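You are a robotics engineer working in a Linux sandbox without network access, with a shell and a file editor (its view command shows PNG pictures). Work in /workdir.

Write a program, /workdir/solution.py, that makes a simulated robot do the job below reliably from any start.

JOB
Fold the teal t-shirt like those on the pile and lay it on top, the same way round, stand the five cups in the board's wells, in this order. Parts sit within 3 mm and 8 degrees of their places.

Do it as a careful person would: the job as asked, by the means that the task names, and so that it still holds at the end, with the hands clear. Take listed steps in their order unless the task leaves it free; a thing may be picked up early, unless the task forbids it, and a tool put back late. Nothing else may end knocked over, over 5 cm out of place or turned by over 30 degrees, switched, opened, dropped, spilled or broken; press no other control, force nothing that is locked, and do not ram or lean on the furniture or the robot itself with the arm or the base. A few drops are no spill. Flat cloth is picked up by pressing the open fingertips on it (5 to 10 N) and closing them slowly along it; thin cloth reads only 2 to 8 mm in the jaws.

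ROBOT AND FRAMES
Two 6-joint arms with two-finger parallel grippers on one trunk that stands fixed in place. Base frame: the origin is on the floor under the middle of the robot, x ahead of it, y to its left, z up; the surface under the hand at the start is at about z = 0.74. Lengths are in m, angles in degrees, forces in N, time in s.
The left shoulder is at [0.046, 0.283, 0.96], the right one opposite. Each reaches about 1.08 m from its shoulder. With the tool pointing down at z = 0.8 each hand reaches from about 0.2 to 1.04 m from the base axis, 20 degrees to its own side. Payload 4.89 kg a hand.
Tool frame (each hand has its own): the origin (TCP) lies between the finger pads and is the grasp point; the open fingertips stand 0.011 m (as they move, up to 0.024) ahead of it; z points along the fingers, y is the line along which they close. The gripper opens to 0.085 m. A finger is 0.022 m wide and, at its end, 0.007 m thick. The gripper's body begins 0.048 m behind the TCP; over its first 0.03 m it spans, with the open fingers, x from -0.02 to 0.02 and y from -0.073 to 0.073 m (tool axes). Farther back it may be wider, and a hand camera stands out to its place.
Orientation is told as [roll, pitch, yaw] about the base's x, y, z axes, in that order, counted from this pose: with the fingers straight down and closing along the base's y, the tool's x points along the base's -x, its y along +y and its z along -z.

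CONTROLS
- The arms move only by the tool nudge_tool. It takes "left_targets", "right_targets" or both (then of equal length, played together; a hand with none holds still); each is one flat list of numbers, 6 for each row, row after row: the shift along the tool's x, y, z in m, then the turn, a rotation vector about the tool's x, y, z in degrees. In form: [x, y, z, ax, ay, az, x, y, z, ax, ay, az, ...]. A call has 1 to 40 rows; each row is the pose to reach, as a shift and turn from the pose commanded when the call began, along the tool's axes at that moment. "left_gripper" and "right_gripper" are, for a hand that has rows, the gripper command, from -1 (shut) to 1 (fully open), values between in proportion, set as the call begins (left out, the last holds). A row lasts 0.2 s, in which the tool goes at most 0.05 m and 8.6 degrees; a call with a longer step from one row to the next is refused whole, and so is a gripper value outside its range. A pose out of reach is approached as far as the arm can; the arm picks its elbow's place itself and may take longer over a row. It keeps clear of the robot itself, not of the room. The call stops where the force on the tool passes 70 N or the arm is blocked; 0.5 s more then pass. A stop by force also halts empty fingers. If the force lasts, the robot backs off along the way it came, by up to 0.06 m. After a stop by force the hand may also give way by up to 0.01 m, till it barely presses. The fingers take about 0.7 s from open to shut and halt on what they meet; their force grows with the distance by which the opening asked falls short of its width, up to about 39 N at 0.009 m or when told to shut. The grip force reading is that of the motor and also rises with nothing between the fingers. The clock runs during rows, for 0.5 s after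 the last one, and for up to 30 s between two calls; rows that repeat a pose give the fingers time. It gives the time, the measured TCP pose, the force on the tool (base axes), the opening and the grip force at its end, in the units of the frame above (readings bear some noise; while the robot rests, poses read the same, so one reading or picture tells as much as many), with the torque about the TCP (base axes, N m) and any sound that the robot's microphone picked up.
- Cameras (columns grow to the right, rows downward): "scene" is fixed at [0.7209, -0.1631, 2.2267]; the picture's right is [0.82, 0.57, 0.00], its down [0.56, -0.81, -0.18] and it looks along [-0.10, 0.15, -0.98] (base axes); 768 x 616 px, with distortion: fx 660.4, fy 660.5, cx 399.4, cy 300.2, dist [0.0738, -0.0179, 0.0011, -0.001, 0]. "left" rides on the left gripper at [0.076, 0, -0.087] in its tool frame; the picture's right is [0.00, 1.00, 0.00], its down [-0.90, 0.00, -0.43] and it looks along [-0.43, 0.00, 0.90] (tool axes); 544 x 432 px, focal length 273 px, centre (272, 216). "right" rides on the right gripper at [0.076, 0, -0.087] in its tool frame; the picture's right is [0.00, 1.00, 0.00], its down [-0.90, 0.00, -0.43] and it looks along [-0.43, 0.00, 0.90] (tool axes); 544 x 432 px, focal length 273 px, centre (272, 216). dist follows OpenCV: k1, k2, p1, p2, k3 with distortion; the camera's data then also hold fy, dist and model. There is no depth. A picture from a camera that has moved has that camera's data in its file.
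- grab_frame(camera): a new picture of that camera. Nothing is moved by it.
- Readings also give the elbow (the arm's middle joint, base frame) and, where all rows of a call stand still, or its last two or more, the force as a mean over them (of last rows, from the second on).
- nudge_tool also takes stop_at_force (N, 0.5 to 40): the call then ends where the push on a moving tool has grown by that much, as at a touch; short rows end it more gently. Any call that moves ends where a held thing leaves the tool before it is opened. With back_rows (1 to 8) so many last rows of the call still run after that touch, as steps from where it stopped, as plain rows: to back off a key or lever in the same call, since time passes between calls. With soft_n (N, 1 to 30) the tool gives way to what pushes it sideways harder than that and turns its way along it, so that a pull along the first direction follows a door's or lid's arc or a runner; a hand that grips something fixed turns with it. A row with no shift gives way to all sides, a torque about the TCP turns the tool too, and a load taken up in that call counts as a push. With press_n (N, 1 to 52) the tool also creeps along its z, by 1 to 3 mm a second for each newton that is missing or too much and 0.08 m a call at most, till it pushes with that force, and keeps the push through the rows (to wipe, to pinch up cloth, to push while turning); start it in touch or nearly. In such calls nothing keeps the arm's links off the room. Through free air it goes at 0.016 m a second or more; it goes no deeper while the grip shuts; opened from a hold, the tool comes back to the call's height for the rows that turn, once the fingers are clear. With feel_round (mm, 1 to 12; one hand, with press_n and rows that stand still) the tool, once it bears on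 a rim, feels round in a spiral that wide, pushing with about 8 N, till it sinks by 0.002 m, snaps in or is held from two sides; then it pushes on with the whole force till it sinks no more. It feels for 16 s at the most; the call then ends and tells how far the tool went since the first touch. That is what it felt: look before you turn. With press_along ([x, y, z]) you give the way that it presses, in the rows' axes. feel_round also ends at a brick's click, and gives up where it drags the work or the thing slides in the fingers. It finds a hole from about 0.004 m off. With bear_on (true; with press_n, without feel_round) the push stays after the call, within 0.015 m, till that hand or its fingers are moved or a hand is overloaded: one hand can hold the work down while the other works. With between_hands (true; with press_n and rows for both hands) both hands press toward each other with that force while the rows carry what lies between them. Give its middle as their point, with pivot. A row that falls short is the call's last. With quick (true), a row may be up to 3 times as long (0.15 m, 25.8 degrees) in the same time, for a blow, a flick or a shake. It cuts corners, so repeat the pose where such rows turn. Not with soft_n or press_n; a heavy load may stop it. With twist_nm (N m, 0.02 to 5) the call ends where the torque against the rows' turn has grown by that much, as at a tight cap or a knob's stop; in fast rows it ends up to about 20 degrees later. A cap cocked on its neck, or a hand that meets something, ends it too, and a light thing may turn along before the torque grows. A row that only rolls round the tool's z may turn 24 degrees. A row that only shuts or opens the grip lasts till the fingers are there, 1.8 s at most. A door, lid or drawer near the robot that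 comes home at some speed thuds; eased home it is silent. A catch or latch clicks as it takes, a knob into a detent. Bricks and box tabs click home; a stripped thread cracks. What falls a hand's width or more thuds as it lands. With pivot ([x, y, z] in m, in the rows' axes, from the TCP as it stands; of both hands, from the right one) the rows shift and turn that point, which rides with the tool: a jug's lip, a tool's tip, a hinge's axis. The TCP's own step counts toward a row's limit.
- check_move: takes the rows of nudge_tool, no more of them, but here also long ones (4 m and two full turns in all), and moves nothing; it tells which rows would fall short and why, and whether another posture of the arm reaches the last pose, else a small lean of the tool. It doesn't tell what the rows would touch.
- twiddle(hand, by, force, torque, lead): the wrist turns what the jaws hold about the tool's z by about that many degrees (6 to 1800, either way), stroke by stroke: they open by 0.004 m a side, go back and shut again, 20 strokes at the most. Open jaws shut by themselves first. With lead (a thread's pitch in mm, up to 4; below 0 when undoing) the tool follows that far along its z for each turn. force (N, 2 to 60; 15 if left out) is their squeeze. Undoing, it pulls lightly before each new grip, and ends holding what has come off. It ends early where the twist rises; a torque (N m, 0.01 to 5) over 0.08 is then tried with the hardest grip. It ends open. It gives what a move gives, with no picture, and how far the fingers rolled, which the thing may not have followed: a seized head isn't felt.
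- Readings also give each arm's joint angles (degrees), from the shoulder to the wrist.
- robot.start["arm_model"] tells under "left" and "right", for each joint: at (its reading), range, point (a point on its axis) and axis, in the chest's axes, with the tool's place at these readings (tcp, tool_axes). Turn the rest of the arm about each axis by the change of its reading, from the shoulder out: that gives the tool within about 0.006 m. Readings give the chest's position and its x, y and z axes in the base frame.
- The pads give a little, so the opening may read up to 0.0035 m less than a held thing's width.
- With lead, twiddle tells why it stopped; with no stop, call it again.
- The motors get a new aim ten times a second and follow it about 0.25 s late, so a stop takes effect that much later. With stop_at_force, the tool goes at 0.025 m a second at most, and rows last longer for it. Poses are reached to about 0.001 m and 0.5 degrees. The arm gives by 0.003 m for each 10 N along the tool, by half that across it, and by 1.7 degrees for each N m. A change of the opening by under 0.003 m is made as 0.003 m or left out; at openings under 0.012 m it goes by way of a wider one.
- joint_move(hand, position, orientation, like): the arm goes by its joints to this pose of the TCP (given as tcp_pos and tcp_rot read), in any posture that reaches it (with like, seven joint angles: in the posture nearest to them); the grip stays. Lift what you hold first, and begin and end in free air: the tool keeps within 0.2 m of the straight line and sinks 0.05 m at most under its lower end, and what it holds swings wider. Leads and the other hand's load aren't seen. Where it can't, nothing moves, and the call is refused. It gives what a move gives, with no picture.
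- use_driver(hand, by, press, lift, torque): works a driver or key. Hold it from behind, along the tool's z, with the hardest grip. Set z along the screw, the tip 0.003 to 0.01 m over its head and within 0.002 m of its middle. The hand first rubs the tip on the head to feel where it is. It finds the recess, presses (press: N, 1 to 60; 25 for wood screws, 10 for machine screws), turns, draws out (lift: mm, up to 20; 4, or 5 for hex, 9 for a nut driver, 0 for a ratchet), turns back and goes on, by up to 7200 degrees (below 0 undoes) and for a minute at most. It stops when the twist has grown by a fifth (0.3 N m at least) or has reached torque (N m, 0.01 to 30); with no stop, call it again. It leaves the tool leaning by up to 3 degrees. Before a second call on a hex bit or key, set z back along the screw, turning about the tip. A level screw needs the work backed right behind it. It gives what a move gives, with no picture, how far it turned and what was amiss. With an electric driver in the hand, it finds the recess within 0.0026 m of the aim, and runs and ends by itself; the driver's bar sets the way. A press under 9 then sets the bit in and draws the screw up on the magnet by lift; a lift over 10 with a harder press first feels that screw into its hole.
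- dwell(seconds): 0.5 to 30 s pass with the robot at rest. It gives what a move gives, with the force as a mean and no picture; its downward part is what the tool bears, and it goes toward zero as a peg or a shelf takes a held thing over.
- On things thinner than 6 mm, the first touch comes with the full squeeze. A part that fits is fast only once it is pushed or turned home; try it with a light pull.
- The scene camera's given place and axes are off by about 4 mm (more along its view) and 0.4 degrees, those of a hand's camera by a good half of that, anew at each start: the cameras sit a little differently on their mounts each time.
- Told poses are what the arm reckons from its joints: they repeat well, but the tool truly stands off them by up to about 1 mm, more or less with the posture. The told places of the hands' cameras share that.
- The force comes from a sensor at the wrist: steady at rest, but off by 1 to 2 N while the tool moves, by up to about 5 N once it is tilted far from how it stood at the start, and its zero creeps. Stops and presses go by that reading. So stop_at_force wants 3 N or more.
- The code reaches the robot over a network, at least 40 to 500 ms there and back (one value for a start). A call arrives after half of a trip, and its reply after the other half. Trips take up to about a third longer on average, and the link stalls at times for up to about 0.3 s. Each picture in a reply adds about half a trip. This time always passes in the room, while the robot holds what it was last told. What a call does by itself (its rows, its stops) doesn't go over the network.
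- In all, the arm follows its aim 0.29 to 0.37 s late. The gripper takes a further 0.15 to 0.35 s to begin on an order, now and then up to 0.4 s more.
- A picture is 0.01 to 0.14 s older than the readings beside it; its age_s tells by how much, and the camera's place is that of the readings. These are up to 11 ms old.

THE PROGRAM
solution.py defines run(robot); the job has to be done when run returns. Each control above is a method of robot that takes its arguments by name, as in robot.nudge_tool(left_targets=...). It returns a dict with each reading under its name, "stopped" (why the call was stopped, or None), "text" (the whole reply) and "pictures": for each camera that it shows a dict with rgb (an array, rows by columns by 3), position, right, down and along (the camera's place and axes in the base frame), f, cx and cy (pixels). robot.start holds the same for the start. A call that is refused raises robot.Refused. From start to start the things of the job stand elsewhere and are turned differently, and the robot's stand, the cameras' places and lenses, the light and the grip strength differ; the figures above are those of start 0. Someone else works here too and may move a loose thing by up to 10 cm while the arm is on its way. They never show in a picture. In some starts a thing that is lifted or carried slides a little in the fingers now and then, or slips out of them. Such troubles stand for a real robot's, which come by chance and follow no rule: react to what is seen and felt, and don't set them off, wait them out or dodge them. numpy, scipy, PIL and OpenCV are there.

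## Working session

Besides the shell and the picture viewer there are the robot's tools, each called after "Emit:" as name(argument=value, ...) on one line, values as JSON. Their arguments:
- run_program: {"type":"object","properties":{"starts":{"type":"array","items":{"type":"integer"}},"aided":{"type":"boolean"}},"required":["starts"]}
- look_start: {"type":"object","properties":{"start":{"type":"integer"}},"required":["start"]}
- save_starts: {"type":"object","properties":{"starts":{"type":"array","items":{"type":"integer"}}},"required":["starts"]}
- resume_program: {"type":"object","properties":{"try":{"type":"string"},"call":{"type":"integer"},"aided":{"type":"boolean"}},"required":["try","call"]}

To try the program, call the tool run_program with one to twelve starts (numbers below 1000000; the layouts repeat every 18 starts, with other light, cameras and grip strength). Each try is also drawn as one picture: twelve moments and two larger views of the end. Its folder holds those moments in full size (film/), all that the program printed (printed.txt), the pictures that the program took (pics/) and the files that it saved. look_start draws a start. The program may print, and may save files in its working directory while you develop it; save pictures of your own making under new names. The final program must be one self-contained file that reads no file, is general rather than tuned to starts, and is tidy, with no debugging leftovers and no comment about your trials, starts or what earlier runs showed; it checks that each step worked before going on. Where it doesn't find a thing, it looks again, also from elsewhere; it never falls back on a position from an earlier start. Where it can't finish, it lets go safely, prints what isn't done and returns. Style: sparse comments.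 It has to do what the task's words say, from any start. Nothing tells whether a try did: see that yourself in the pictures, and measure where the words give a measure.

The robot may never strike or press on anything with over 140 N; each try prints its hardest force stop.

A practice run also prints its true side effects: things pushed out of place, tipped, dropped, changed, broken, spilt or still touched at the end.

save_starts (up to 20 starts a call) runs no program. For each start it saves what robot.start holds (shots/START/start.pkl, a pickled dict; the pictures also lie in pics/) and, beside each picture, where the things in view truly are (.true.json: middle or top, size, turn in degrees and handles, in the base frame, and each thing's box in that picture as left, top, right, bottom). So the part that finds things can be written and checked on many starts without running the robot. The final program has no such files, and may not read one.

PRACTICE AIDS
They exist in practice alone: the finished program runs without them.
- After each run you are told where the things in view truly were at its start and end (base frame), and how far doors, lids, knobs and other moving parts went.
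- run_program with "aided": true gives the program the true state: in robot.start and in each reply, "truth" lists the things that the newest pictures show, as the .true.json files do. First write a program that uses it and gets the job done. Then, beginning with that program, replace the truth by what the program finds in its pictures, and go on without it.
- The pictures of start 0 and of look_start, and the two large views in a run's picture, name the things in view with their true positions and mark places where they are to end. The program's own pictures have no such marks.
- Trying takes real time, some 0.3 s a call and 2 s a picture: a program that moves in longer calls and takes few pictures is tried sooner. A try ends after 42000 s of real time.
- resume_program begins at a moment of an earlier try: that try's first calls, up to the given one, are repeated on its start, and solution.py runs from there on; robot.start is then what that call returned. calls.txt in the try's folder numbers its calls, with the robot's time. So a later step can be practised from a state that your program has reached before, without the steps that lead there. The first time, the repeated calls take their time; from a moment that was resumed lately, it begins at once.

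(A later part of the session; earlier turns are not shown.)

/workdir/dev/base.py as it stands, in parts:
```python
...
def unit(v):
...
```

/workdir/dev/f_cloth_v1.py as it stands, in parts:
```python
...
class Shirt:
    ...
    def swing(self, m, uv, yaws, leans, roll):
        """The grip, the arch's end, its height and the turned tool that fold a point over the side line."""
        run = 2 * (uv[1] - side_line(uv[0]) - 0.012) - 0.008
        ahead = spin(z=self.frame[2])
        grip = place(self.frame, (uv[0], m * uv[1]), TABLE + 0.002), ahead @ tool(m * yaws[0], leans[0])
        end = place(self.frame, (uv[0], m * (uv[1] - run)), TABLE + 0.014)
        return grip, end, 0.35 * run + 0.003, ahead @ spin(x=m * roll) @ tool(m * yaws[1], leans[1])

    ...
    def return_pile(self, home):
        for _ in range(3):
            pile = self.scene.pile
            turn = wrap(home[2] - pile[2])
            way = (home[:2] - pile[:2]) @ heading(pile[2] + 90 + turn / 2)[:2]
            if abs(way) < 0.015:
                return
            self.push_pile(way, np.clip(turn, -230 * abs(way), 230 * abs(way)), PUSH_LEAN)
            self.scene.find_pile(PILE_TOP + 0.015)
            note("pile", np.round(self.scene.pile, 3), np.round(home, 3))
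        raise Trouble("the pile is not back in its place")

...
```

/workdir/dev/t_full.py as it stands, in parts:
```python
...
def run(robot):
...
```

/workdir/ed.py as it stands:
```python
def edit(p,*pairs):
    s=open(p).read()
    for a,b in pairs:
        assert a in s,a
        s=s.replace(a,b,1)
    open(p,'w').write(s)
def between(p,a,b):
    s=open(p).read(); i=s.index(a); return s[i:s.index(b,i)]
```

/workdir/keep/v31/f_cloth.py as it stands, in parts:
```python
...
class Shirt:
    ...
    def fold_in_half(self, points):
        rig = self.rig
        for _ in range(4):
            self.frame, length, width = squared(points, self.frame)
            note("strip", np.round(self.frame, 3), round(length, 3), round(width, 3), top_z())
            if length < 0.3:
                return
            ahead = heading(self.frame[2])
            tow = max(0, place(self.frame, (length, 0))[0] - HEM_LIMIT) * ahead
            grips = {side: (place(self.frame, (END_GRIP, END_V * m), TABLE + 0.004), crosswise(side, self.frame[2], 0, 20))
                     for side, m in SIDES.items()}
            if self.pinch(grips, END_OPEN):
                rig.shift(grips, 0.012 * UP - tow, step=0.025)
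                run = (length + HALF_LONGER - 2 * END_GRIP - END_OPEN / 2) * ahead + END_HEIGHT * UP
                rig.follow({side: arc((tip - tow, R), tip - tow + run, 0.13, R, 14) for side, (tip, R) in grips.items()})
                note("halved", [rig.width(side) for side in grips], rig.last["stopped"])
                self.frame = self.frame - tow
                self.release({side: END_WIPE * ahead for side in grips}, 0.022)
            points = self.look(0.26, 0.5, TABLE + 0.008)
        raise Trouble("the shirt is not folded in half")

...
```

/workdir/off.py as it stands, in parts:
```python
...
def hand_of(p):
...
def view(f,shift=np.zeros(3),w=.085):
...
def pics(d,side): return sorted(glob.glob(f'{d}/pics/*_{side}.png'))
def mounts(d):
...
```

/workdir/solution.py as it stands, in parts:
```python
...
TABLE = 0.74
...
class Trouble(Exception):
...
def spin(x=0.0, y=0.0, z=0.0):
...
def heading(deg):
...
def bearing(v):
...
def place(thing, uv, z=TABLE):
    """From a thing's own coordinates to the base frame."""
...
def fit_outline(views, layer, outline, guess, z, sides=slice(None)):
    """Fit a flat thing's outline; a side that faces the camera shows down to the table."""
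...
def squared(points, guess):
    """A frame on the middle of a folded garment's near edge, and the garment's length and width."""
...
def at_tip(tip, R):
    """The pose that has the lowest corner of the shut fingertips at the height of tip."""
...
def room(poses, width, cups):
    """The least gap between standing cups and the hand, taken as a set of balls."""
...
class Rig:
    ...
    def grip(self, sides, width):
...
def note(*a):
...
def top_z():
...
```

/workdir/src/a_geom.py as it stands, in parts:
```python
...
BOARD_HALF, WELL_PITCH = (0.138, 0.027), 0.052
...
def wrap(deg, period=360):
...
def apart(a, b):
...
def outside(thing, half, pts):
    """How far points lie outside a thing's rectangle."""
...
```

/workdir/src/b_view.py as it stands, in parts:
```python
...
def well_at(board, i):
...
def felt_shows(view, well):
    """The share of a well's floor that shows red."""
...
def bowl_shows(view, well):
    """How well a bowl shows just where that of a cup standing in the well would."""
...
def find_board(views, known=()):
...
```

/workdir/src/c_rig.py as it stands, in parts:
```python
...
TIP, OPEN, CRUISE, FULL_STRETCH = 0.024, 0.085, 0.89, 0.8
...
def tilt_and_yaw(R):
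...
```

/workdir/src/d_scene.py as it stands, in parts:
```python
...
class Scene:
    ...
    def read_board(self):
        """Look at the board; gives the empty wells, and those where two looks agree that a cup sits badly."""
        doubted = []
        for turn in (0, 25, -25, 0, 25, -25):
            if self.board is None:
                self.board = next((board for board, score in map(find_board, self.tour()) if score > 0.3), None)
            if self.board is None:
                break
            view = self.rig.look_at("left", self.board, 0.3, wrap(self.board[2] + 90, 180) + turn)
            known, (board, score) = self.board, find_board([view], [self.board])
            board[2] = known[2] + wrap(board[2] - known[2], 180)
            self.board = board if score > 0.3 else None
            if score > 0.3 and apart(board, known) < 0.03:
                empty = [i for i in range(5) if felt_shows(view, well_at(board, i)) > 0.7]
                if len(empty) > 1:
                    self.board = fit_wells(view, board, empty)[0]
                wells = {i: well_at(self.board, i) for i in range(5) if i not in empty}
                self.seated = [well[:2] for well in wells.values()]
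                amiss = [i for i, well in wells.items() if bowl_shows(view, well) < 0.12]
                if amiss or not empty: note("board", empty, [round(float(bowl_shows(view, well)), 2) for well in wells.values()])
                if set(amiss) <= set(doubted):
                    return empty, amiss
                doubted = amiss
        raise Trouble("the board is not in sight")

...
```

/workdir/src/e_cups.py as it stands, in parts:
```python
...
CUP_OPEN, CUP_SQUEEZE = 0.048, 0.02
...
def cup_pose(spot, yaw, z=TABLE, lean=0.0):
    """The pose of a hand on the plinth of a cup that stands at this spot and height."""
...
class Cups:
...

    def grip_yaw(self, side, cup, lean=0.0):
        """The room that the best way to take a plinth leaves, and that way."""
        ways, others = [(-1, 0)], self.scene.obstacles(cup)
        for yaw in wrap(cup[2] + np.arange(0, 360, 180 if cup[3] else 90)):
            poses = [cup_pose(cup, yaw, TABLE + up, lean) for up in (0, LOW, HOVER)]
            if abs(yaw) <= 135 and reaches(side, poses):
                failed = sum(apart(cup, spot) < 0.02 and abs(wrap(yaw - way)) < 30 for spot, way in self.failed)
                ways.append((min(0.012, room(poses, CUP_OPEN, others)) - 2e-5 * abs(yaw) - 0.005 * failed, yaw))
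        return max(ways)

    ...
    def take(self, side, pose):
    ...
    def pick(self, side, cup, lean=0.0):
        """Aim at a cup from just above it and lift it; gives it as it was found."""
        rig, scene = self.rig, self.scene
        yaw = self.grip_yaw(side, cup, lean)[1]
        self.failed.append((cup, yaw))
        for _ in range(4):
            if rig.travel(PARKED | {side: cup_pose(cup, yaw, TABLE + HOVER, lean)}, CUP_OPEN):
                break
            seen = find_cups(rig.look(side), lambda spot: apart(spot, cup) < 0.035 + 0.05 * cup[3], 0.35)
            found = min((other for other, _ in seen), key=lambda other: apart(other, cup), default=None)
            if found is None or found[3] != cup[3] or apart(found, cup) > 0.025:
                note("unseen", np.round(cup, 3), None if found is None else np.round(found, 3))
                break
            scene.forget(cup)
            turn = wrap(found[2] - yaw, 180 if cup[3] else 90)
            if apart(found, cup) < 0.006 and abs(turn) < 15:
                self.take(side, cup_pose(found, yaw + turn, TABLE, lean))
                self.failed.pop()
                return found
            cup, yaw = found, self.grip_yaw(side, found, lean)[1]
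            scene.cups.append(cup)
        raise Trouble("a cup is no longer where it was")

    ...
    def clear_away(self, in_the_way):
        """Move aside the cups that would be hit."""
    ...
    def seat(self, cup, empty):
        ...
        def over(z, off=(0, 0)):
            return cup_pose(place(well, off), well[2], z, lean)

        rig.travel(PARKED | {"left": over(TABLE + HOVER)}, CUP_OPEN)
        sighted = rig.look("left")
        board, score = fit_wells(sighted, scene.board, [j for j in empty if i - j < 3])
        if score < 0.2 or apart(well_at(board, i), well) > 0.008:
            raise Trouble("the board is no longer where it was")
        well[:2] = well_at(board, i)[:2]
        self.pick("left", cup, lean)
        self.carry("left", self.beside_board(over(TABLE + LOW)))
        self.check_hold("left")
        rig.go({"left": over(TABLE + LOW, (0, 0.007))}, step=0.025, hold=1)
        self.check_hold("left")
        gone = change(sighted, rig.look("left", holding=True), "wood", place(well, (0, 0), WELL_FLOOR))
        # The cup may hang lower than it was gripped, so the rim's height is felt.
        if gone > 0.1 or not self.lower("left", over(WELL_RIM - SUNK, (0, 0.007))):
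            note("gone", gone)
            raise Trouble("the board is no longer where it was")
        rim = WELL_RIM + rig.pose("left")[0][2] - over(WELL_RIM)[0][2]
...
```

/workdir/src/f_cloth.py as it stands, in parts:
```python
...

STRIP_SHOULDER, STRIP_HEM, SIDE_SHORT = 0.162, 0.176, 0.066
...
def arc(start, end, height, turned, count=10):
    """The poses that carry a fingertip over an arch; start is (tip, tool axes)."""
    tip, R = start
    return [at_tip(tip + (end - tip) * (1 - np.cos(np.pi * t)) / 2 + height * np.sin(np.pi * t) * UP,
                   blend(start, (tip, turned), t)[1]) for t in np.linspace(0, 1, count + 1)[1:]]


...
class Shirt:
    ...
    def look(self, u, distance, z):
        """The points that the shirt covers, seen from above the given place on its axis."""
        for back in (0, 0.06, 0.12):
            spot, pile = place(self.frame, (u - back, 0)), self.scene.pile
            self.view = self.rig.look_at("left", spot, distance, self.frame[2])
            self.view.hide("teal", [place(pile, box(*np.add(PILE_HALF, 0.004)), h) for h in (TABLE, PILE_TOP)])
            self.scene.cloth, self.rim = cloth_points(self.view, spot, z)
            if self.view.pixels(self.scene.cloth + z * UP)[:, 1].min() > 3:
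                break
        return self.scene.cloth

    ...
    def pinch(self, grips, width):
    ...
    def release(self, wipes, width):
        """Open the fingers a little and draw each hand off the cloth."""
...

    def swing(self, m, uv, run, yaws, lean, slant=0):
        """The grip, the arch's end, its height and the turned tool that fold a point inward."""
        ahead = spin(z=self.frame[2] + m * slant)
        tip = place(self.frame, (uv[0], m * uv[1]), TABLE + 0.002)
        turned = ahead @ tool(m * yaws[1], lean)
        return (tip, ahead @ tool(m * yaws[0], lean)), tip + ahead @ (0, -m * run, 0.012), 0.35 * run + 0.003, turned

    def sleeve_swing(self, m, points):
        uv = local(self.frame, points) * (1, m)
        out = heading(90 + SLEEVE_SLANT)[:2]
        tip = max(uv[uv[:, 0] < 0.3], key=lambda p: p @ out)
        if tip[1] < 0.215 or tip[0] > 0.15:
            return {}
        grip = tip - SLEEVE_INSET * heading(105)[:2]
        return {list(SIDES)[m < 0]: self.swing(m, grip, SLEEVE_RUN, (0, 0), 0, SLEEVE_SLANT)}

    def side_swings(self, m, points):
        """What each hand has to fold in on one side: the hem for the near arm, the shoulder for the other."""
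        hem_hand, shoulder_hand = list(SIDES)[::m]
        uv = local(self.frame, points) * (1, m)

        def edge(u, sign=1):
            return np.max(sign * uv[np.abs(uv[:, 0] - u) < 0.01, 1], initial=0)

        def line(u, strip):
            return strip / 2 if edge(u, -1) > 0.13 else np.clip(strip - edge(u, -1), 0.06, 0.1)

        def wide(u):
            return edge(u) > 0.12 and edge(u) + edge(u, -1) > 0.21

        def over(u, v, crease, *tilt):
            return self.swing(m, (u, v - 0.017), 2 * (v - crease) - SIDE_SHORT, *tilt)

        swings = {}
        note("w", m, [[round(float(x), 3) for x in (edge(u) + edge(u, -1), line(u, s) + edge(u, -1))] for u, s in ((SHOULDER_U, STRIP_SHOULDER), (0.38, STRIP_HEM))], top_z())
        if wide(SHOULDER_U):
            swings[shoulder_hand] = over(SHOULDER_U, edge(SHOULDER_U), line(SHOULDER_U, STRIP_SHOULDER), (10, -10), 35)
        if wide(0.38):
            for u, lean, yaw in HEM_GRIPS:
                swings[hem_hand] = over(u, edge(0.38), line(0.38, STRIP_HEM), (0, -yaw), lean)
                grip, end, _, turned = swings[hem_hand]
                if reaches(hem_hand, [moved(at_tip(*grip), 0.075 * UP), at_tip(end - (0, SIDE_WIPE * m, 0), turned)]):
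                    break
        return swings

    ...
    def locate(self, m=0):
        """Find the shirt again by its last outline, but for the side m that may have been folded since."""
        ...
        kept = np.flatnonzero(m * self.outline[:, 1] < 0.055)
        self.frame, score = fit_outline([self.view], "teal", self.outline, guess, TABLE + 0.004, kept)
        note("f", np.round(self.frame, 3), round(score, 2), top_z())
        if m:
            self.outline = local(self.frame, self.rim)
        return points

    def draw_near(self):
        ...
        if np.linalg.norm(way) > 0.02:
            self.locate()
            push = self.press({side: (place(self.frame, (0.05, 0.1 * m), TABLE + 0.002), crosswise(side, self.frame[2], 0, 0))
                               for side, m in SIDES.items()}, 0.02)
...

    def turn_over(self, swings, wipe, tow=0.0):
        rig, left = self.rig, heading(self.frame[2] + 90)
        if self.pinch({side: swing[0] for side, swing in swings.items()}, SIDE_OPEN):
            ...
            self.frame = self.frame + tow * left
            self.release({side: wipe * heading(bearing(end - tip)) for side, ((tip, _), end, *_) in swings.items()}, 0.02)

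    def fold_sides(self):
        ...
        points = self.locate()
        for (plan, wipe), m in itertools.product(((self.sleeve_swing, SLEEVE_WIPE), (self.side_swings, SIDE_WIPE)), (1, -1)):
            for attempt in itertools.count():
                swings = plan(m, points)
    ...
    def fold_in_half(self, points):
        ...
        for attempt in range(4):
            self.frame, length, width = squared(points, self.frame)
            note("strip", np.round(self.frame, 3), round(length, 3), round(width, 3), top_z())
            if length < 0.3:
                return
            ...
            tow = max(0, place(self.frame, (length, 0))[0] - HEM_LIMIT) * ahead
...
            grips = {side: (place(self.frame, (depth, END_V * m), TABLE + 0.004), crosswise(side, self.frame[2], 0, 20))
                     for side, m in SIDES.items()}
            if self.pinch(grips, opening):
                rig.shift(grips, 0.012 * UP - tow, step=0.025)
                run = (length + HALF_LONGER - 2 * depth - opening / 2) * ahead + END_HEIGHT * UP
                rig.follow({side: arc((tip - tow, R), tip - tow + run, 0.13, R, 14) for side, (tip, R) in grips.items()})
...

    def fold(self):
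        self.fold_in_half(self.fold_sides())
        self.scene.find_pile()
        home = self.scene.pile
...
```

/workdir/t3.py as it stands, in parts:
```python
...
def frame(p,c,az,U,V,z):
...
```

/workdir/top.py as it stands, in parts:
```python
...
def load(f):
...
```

View /workdir/v/m.jpg

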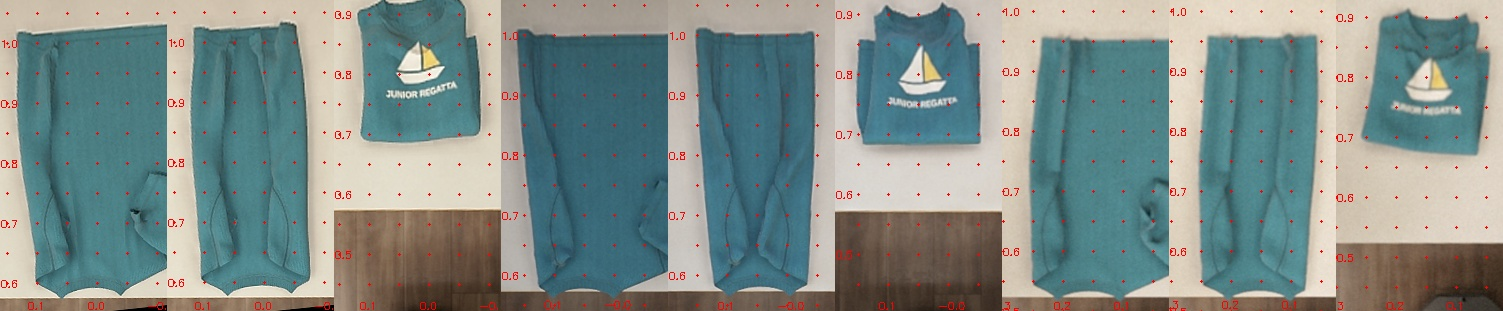

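```bash
cd /workdir && grep -E '^(w|f )' runs/033_start230/notes.txt | cut -c1-60 | head -9; cat > t24.py <<'E'
from off import *
d=sys.argv[1]; t0,t1=map(float,sys.argv[2:4])
for f in sorted(glob.glob(d+'/pics/*.png')):
    p=load(f) if 'scene' not in f else None
    if p is None: continue
    t=p.get('time_s',None)
    if t is None: print(list(p)); break
    if t0<=t<=t1: h=hand_of(p); print(f.split('/')[-1],round(t),np.round(h[0],3),np.round(tilt_and_yaw(h[1])))
E
python3 t24.py runs/033_start218 575 700; awk '$2>670 && $2<700 {printf "%s:%s%s ",$1,$2,substr($4,1,1)}' runs/033_start218/calls.txt
```

```text
f [ 0.636 -0.053  0.27 ] 0.77 0.748
f [ 0.587 -0.053  0.193] 0.78 0.748
f [ 0.586 -0.033 -1.535] 0.69 0.763
f [ 0.585 -0.039 -0.89 ] 0.92 0.773
w 1 [[0.286, 0.225], [0.326, 0.254]] 0.773
f [5.980e-01 3.000e-03 6.118e+00] 0.71 0.77
w 1 [[0.265, 0.226], [0.256, 0.252]] 0.77
f [5.960e-01 5.000e-03 5.642e+00] 0.89 0.77
w 1 [[0.238, 0.223], [0.258, 0.252]] 0.77
['position', 'right', 'down', 'along', 'f', 'cx', 'cy', 'age_s', 'rgb']
396:671.2n 397:671.3g 398:671.5g 399:677.3n 400:677.4g 401:679.8n 402:681.0n 403:681.1g 404:682.2n 405:684.0n 406:685.1n 407:685.2g 408:686.6n 409:689.9n 410:691.7n 411:693.0n 412:696.2n 413:697.7n 414:697.8g 415:699.9n 
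```

```bash
cd /workdir && cat > t24.py <<'E'
from off import *
import subprocess
d=sys.argv[1]; t0,t1=map(float,sys.argv[2:4])
T=[float(l.split()[1]) for l in open(d+'/calls.txt') if 'grab' in l]
fs=sorted(glob.glob(d+'/pics/*.png'))[3:]; keep=[]
for f,t in zip(fs,T):
    if t0<=t<=t1 and (len(sys.argv)<5 or sys.argv[4] in f):
        h=hand_of(load(f)); print(f.split('/')[-1][:5],round(t),np.round(h[0],3),np.round(tilt_and_yaw(h[1]))); keep.append(f)
subprocess.run(['python3','mont.py','v/m.jpg','4','270']+keep)
E
python3 t24.py runs/033_start218 648 700 left
```

```text
430_l 650 [0.732 0.375 0.854] [-0. -0. 33.]
443_l 669 [0.779 0.42  1.091] [-0. 11.  0.]
446_l 671 [0.726 0.114 1.191] [ -0.  -1. -25.]
449_l 677 [0.87  0.484 0.94 ] [-6.  9. 33.]
452_l 681 [0.821 0.451 0.854] [  0.   0. -56.]
456_l 685 [0.719 0.444 0.854] [-0. -0. 31.]
464_l 698 [0.824 0.455 0.804] [  0.  -1. -57.]
```

View /workdir/v/m.jpg

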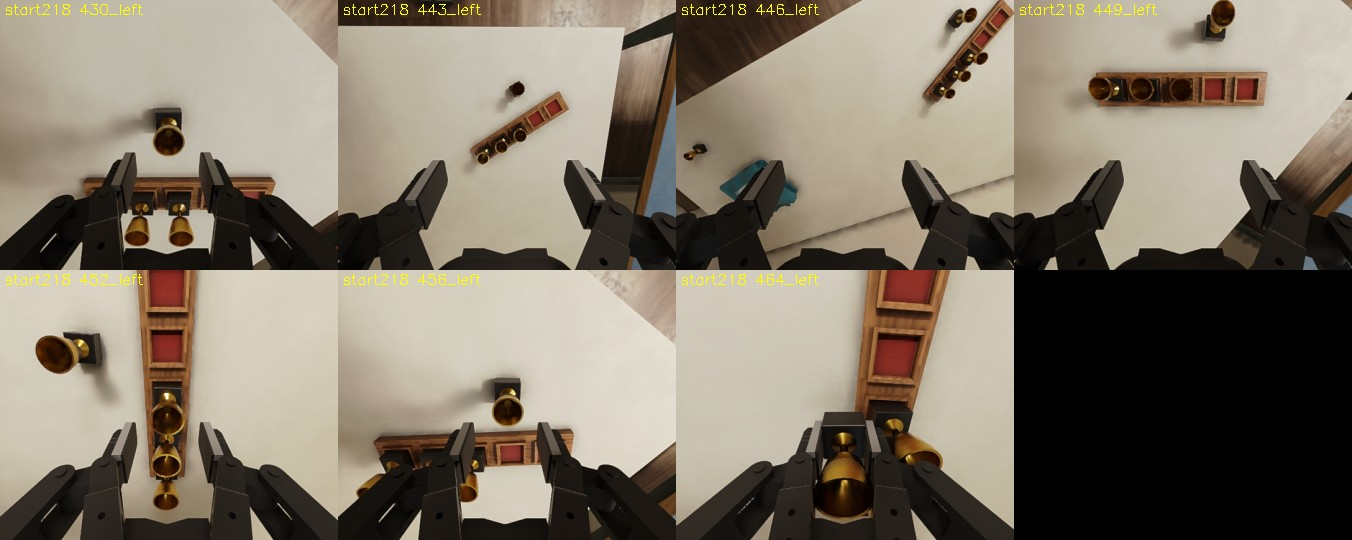

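```bash
cd /workdir; cat > t25.py <<'E'
from off import *
B={209:(.865,.461,-3),217:(.714,.39,-52),218:(.83,.46,-56),222:(.776,.404,43),224:(.725,.406,-61),225:(.77,.364,8),226:(.74,.323,-10),228:(.77,.452,16),230:(.825,.417,-46),231:(.721,.438,-58),233:(.585,.277,7),223:(.853,.529,-21)}
for n,b in B.items():
    d=f'runs/033_start{n}'; M=mounts(d); b=np.array(b,float); sight=[]; E=[]; O=[]; tl=[]
    for f in pics(d,'left'):
        p=load(f); h=hand_of(p); yaw=tilt_and_yaw(h[1])[2]
        a=p['along']-0.257*p['down']; c=p['position']+a*(0.74-p['position'][2])/a[2]
        if n==218 and not 420<int(f.split('/')[-1][:3])<460: continue
        if abs(h[0][2]-.853)<.006 and abs(wrap(yaw-b[2]))<4 and outside(b,BOARD_HALF,h[0])<.02:
            v=view(f,M['left'],.048); tip=h[0]+TIP*h[1][:,2]; i=int(np.argmin([apart(well_at(b,i),tip) for i in range(5)]))
            sight.append('%d:%.1f'%(i,felt_shows(v,np.array([*tip[:2],b[2]]))))
        elif apart(c,b)<.03 and abs(np.linalg.norm(c-p['position'])-.3)<.02:
            v=view(f,M['left']); bb=find_board([v],[b])[0]; bb[2]=b[2]+wrap(bb[2]-b[2],180); tl.append(np.degrees(np.arccos(-unit(a)[2])))
            for i in range(5):
                w=well_at(bb,i); fs,bs=felt_shows(v,w),bowl_shows(v,w); (E if fs>.7 else O).append((fs,bs))
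    E,O=np.array(E),np.array(O)
    print(n,'tilt %2d'%np.mean(tl),' '.join(sight),'| empty felt>=%.2f bowl<=%.2f | full felt<=%.2f bowl>=%.2f'%(E[:,0].min(),E[:,1].max(),O[:,0].max(),O[:,1].min()))
E
python3 t25.py
```

```text
209 tilt  0 4:1.0 3:1.0 2:1.0 1:1.0 0:1.0 | empty felt>=1.00 bowl<=0.01 | full felt<=0.44 bowl>=0.51
217 tilt  0 4:1.0 3:1.0 2:1.0 1:1.0 0:1.0 | empty felt>=1.00 bowl<=0.00 | full felt<=0.33 bowl>=0.62
218 tilt  0 1:1.0 2:0.0 | empty felt>=0.78 bowl<=0.37 | full felt<=0.67 bowl>=0.39
222 tilt  0 4:1.0 3:1.0 2:1.0 1:1.0 0:1.0 | empty felt>=1.00 bowl<=0.01 | full felt<=0.22 bowl>=0.37
224 tilt  0 4:1.0 3:1.0 2:1.0 1:1.0 0:1.0 | empty felt>=1.00 bowl<=-0.00 | full felt<=0.33 bowl>=0.34
225 tilt  0 4:1.0 3:1.0 2:1.0 1:1.0 0:1.0 | empty felt>=1.00 bowl<=0.02 | full felt<=0.44 bowl>=0.33
226 tilt  0 4:1.0 3:1.0 2:1.0 1:1.0 0:1.0 | empty felt>=1.00 bowl<=0.01 | full felt<=0.44 bowl>=0.67
228 tilt  0 4:1.0 3:1.0 2:1.0 1:1.0 0:1.0 | empty felt>=1.00 bowl<=0.01 | full felt<=0.33 bowl>=0.56
230 tilt  0 4:1.0 3:1.0 2:1.0 1:1.0 0:1.0 | empty felt>=1.00 bowl<=0.02 | full felt<=0.56 bowl>=0.29
231 tilt  0 4:1.0 3:1.0 2:1.0 1:1.0 0:1.0 | empty felt>=1.00 bowl<=0.00 | full felt<=0.44 bowl>=0.61
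233 tilt  0 4:1.0 3:1.0 3:1.0 2:1.0 1:1.0 0:1.0 0:1.0 | empty felt>=1.00 bowl<=0.02 | full felt<=0.33 bowl>=0.47
223 tilt  1 4:1.0 4:1.0 3:1.0 2:1.0 1:1.0 1:1.0 | empty felt>=1.00 bowl<=0.06 | full felt<=0.22 bowl>=0.18
```

```bash
cd /workdir && python3 - <<'E'
from ed import *
edit('src/d_scene.py',
('''                empty = [i for i in range(5) if felt_shows(view, well_at(board, i)) > 0.7]
''','''                empty = [i for i in range(5)
                         if felt_shows(view, well_at(board, i)) > 0.7 and bowl_shows(view, well_at(board, i)) < 0.15]
'''),
('''                self.seated = [well[:2] for well in wells.values()]
''','''                self.seated = [well[:2] for well in wells.values()]
                self.cups = [cup for cup in self.cups if outside(self.board, BOARD_HALF, cup) > 0.005]
'''))
edit('src/e_cups.py',
('''    def grip_yaw(self, side, cup, lean=0.0):''','''    def cloth_gap(self, cup, yaw):
        """How far the open fingers around a cup stay from the shirt."""
        return outside((*cup[:2], yaw), (0.011, CUP_OPEN / 2 + 0.007), self.scene.cloth).min(initial=1)

    def grip_yaw(self, side, cup, lean=0.0):'''),
('''                ways.append((min(0.012, room(poses, CUP_OPEN, others)) - 2e-5 * abs(yaw) - 0.005 * failed, yaw))
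''','''                gap = min(0.012, room(poses, CUP_OPEN, others), 2 * self.cloth_gap(cup, yaw) - 0.006)
                ways.append((gap - 2e-5 * abs(yaw) - 0.005 * failed, yaw))
'''),
('''                self.take(side, cup_pose(found, yaw + turn, TABLE, lean))
''','''                over_cloth = self.cloth_gap(found, yaw + turn) < 0.003
                self.take(side, cup_pose(found, yaw + turn, TABLE + 0.005 * over_cloth, lean))
'''),
('''        well[:2] = well_at(board, i)[:2]
''','''        well[:2] = well_at(board, i)[:2]
        if felt_shows(sighted, well) < 0.7:
            raise Trouble("a well is not empty")
'''))
edit('src/f_cloth.py',
('''            self.locate()
            push =''','''            cloth = self.locate()
            swept = np.vstack([cloth, cloth - way])[:, :2]
            self.cups.clear_away(lambda cup, margin: np.linalg.norm(swept - cup[:2], axis=1).min() < 0.035 + margin)
            push ='''),
("0.162, 0.176, 0.066","0.158, 0.172, 0.066"))
E
cat > mkfinal.sh <<'E'
#!/bin/bash
cd /workdir; cat src/[a-g]_*.py | grep -v -E '^\s*(if .*: )?note\(' > solution.py
python3 -m py_compile solution.py && ! grep -n -E 'note\(|top_z|truth' solution.py && wc -l solution.py && awk 'length>125{print "long",NR,length}' solution.py
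E
chmod +x mkfinal.sh; ./mkfinal.sh; python3 - <<'E'
import ast,re
s=open('/workdir/solution.py').read(); t=ast.parse(s)
names=[n.name for n in ast.walk(t) if isinstance(n,(ast.FunctionDef,ast.ClassDef))]+[x.id for n in t.body if isinstance(n,ast.Assign) for g in n.targets for x in ast.walk(g) if isinstance(x,ast.Name)]
print('unused:',[n for n in names if len(re.findall(r'\b'+n+r'\b',s))<2])
for f in ast.walk(t):
    if isinstance(f,ast.FunctionDef):
        st={x.id for x in ast.walk(f) if isinstance(x,ast.Name) and isinstance(x.ctx,ast.Store)}; ld={x.id for x in ast.walk(f) if isinstance(x,ast.Name) and isinstance(x.ctx,ast.Load)}
        u=(st|{a.arg for a in f.args.args})-ld-{'_','self'}
        if u: print(f.name,u)
E
grep -n "^[A-Z_, ]* = " src/f_cloth.py
```

```text
1269 solution.py
long 1132 126
unused: []
arc {'R'}
locate {'score'}
fold_in_half {'width'}
5:STRIP_SHOULDER, STRIP_HEM, SIDE_SHORT = 0.158, 0.172, 0.066
6:SLEEVE_INSET, SLEEVE_RUN, SLEEVE_SLANT, SLEEVE_WIPE = 0.024, 0.108, 0, 0.045
7:SIDE_OPEN, END_OPEN, EDGE_OPEN = 0.028, 0.044, 0.038
8:END_GRIP, END_HEIGHT, END_WIPE = 0.02, 0.015, 0.04
9:SHOULDER_U, SIDE_WIPE = 0.08, 0.04
10:PUSH_LEAN, STROKE, HEM_LIMIT, NECK_LIMIT = 10, 0.065, 0.88, 0.53
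11:HALF_LONGER, CARRY_GRIP, END_V = 0.042, 0.045, 0.066
12:HEM_GRIPS = [(0.405, 20, 0), (0.405, 26, 10), (0.405, 32, 10), (0.395, 36, 15), (0.38, 40, 20), (0.36, 44, 25)]
13:LIFT = [(0.024, 0.05, 16), (0.064, 0.13, 16), (0.124, 0.21, 25), (0.144, 0.295, 35)]
14:LAY = [(0.12, 0.26, 55), (0.19, 0.245, 70), (0.19, 0.2, 70), (0.17, 0.16, 66), (0.12, 0.11, 57), (0.06, 0.055, 50),
34:        R = crosswise(side, frame[2], pitch, 30)
56:            R = crosswise(side, there[2] + 3 * SIDES[side], pitch, lean)
```

```bash
cd /workdir && python3 - <<'E'
from ed import *
p='src/f_cloth.py'
edit(p,
(between(p,"STRIP_SHOULDER, STRIP_HEM, SIDE_SHORT =","HEM_GRIPS ="),
'''SLEEVE_INSET, SLEEVE_RUN, SLEEVE_WIPE = 0.024, 0.108, 0.045
SHOULDER_U, HEM_U, STRIP_SHOULDER, STRIP_HEM = 0.08, 0.38, 0.158, 0.172
SIDE_OPEN, SIDE_SHORT, SIDE_WIPE = 0.028, 0.066, 0.04
END_GRIP, END_V, END_OPEN, END_HEIGHT, END_WIPE, HALF_LONGER = 0.02, 0.066, 0.044, 0.015, 0.04, 0.042
EDGE_OPEN, CARRY_GRIP = 0.038, 0.045
PUSH_LEAN, STROKE, HEM_LIMIT, NECK_LIMIT = 10, 0.065, 0.88, 0.53
# (u, lean, yaw at the end), from the steepest hand to the one that reaches farthest
'''),
("    tip, R = start\n    return [at_tip(tip + (end","    tip = start[0]\n    return [at_tip(tip + (end"),
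("def swing(self, m, uv, run, yaws, lean, slant=0):","def swing(self, m, uv, run, yaws, lean):"),
("ahead = spin(z=self.frame[2] + m * slant)","ahead = spin(z=self.frame[2])"),
("        out = heading(90 + SLEEVE_SLANT)[:2]\n        tip = max(uv[uv[:, 0] < 0.3], key=lambda p: p @ out)\n","        tip = max(uv[uv[:, 0] < 0.3], key=lambda p: p[1])\n"),
("SLEEVE_RUN, (0, 0), 0, SLEEVE_SLANT)","SLEEVE_RUN, (0, 0), 0)"),
('''        self.frame, score = fit_outline([self.view], "teal", self.outline, guess, TABLE + 0.004, kept)
        note("f", np.round(self.frame, 3), round(score, 2), top_z())
''','''        self.frame = fit_outline([self.view], "teal", self.outline, guess, TABLE + 0.004, kept)[0]
        note("f", np.round(self.frame, 3), top_z())
'''),
('''        if wide(0.38):''','''        if wide(HEM_U):'''),
("over(u, edge(0.38), line(0.38, STRIP_HEM)","over(u, edge(HEM_U), line(HEM_U, STRIP_HEM)"),
('''        def line(u, strip):
''','''        def line(u, strip):
            """Where the crease belongs; the second one makes up for the first."""
'''),
('''            self.frame, length, width = squared(points, self.frame)
            note("strip", np.round(self.frame, 3), round(length, 3), round(width, 3), top_z())
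''','''            self.frame, length, _ = squared(points, self.frame)
            note("strip", np.round(self.frame, 3), round(length, 3), round(_, 3), top_z())
'''),
("            depth, opening = END_GRIP + 0.006 * attempt, END_OPEN\n","            depth = END_GRIP + 0.006 * attempt\n"),
("self.pinch(grips, opening)","self.pinch(grips, END_OPEN)"),
("2 * depth - opening / 2","2 * depth - END_OPEN / 2"),
('''        for back in (0, 0.06, 0.12):
            spot, pile = place(self.frame, (u - back, 0)), self.scene.pile
''','''        pile = self.scene.pile
        for back in (0, 0.06, 0.12):
            spot = place(self.frame, (u - back, 0))
'''),
('''                swings[hem_hand] = over(u, edge(HEM_U)''','''                swings[hem_hand] = over(u, edge(HEM_U)'''),
('''    def turn_over(self, swings, wipe, tow=0.0):
''','''    def turn_over(self, swings, wipe, tow):
'''),
('''            self.release({side: wipe * heading(bearing(end - tip)) for side, ((tip, _), end, *_) in swings.items()}, 0.02)
''','''            inward = {side: heading(bearing(end - grip[0])) for side, (grip, end, *_) in swings.items()}
            self.release({side: wipe * way for side, way in inward.items()}, 0.02)
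'''),
('''        for (plan, wipe), m in itertools.product(((self.sleeve_swing, SLEEVE_WIPE), (self.side_swings, SIDE_WIPE)), (1, -1)):
''','''        folds = (self.sleeve_swing, SLEEVE_WIPE), (self.side_swings, SIDE_WIPE)
        for (plan, wipe), m in itertools.product(folds, (1, -1)):
'''),
('''    def fold(self):
''','''    def fold(self):
        """A pile beyond the left hand's reach is pushed nearer for the laying, and back afterwards."""
'''))
E
./mkfinal.sh && cp solution.py keep/final_a.py && python3 -c "
import solution; print('ok')" && grep -n '#' solution.py
```

```text
1273 solution.py
long 1133 126
ok
21:# Flat things are (x, y, heading); their own coordinates are u along the heading and v to its left.
87:# Seeing
369:# Moving. A pose is (TCP position, tool axes).
530:# The table as it is known
664:# Cups. Each is (x, y, heading, whether it lies).
868:        # The cup may hang lower than it was gripped, so the rim's height is felt.
920:# The shirt
928:# (u, lean, yaw at the end), from the steepest hand to the one that reaches farthest
```

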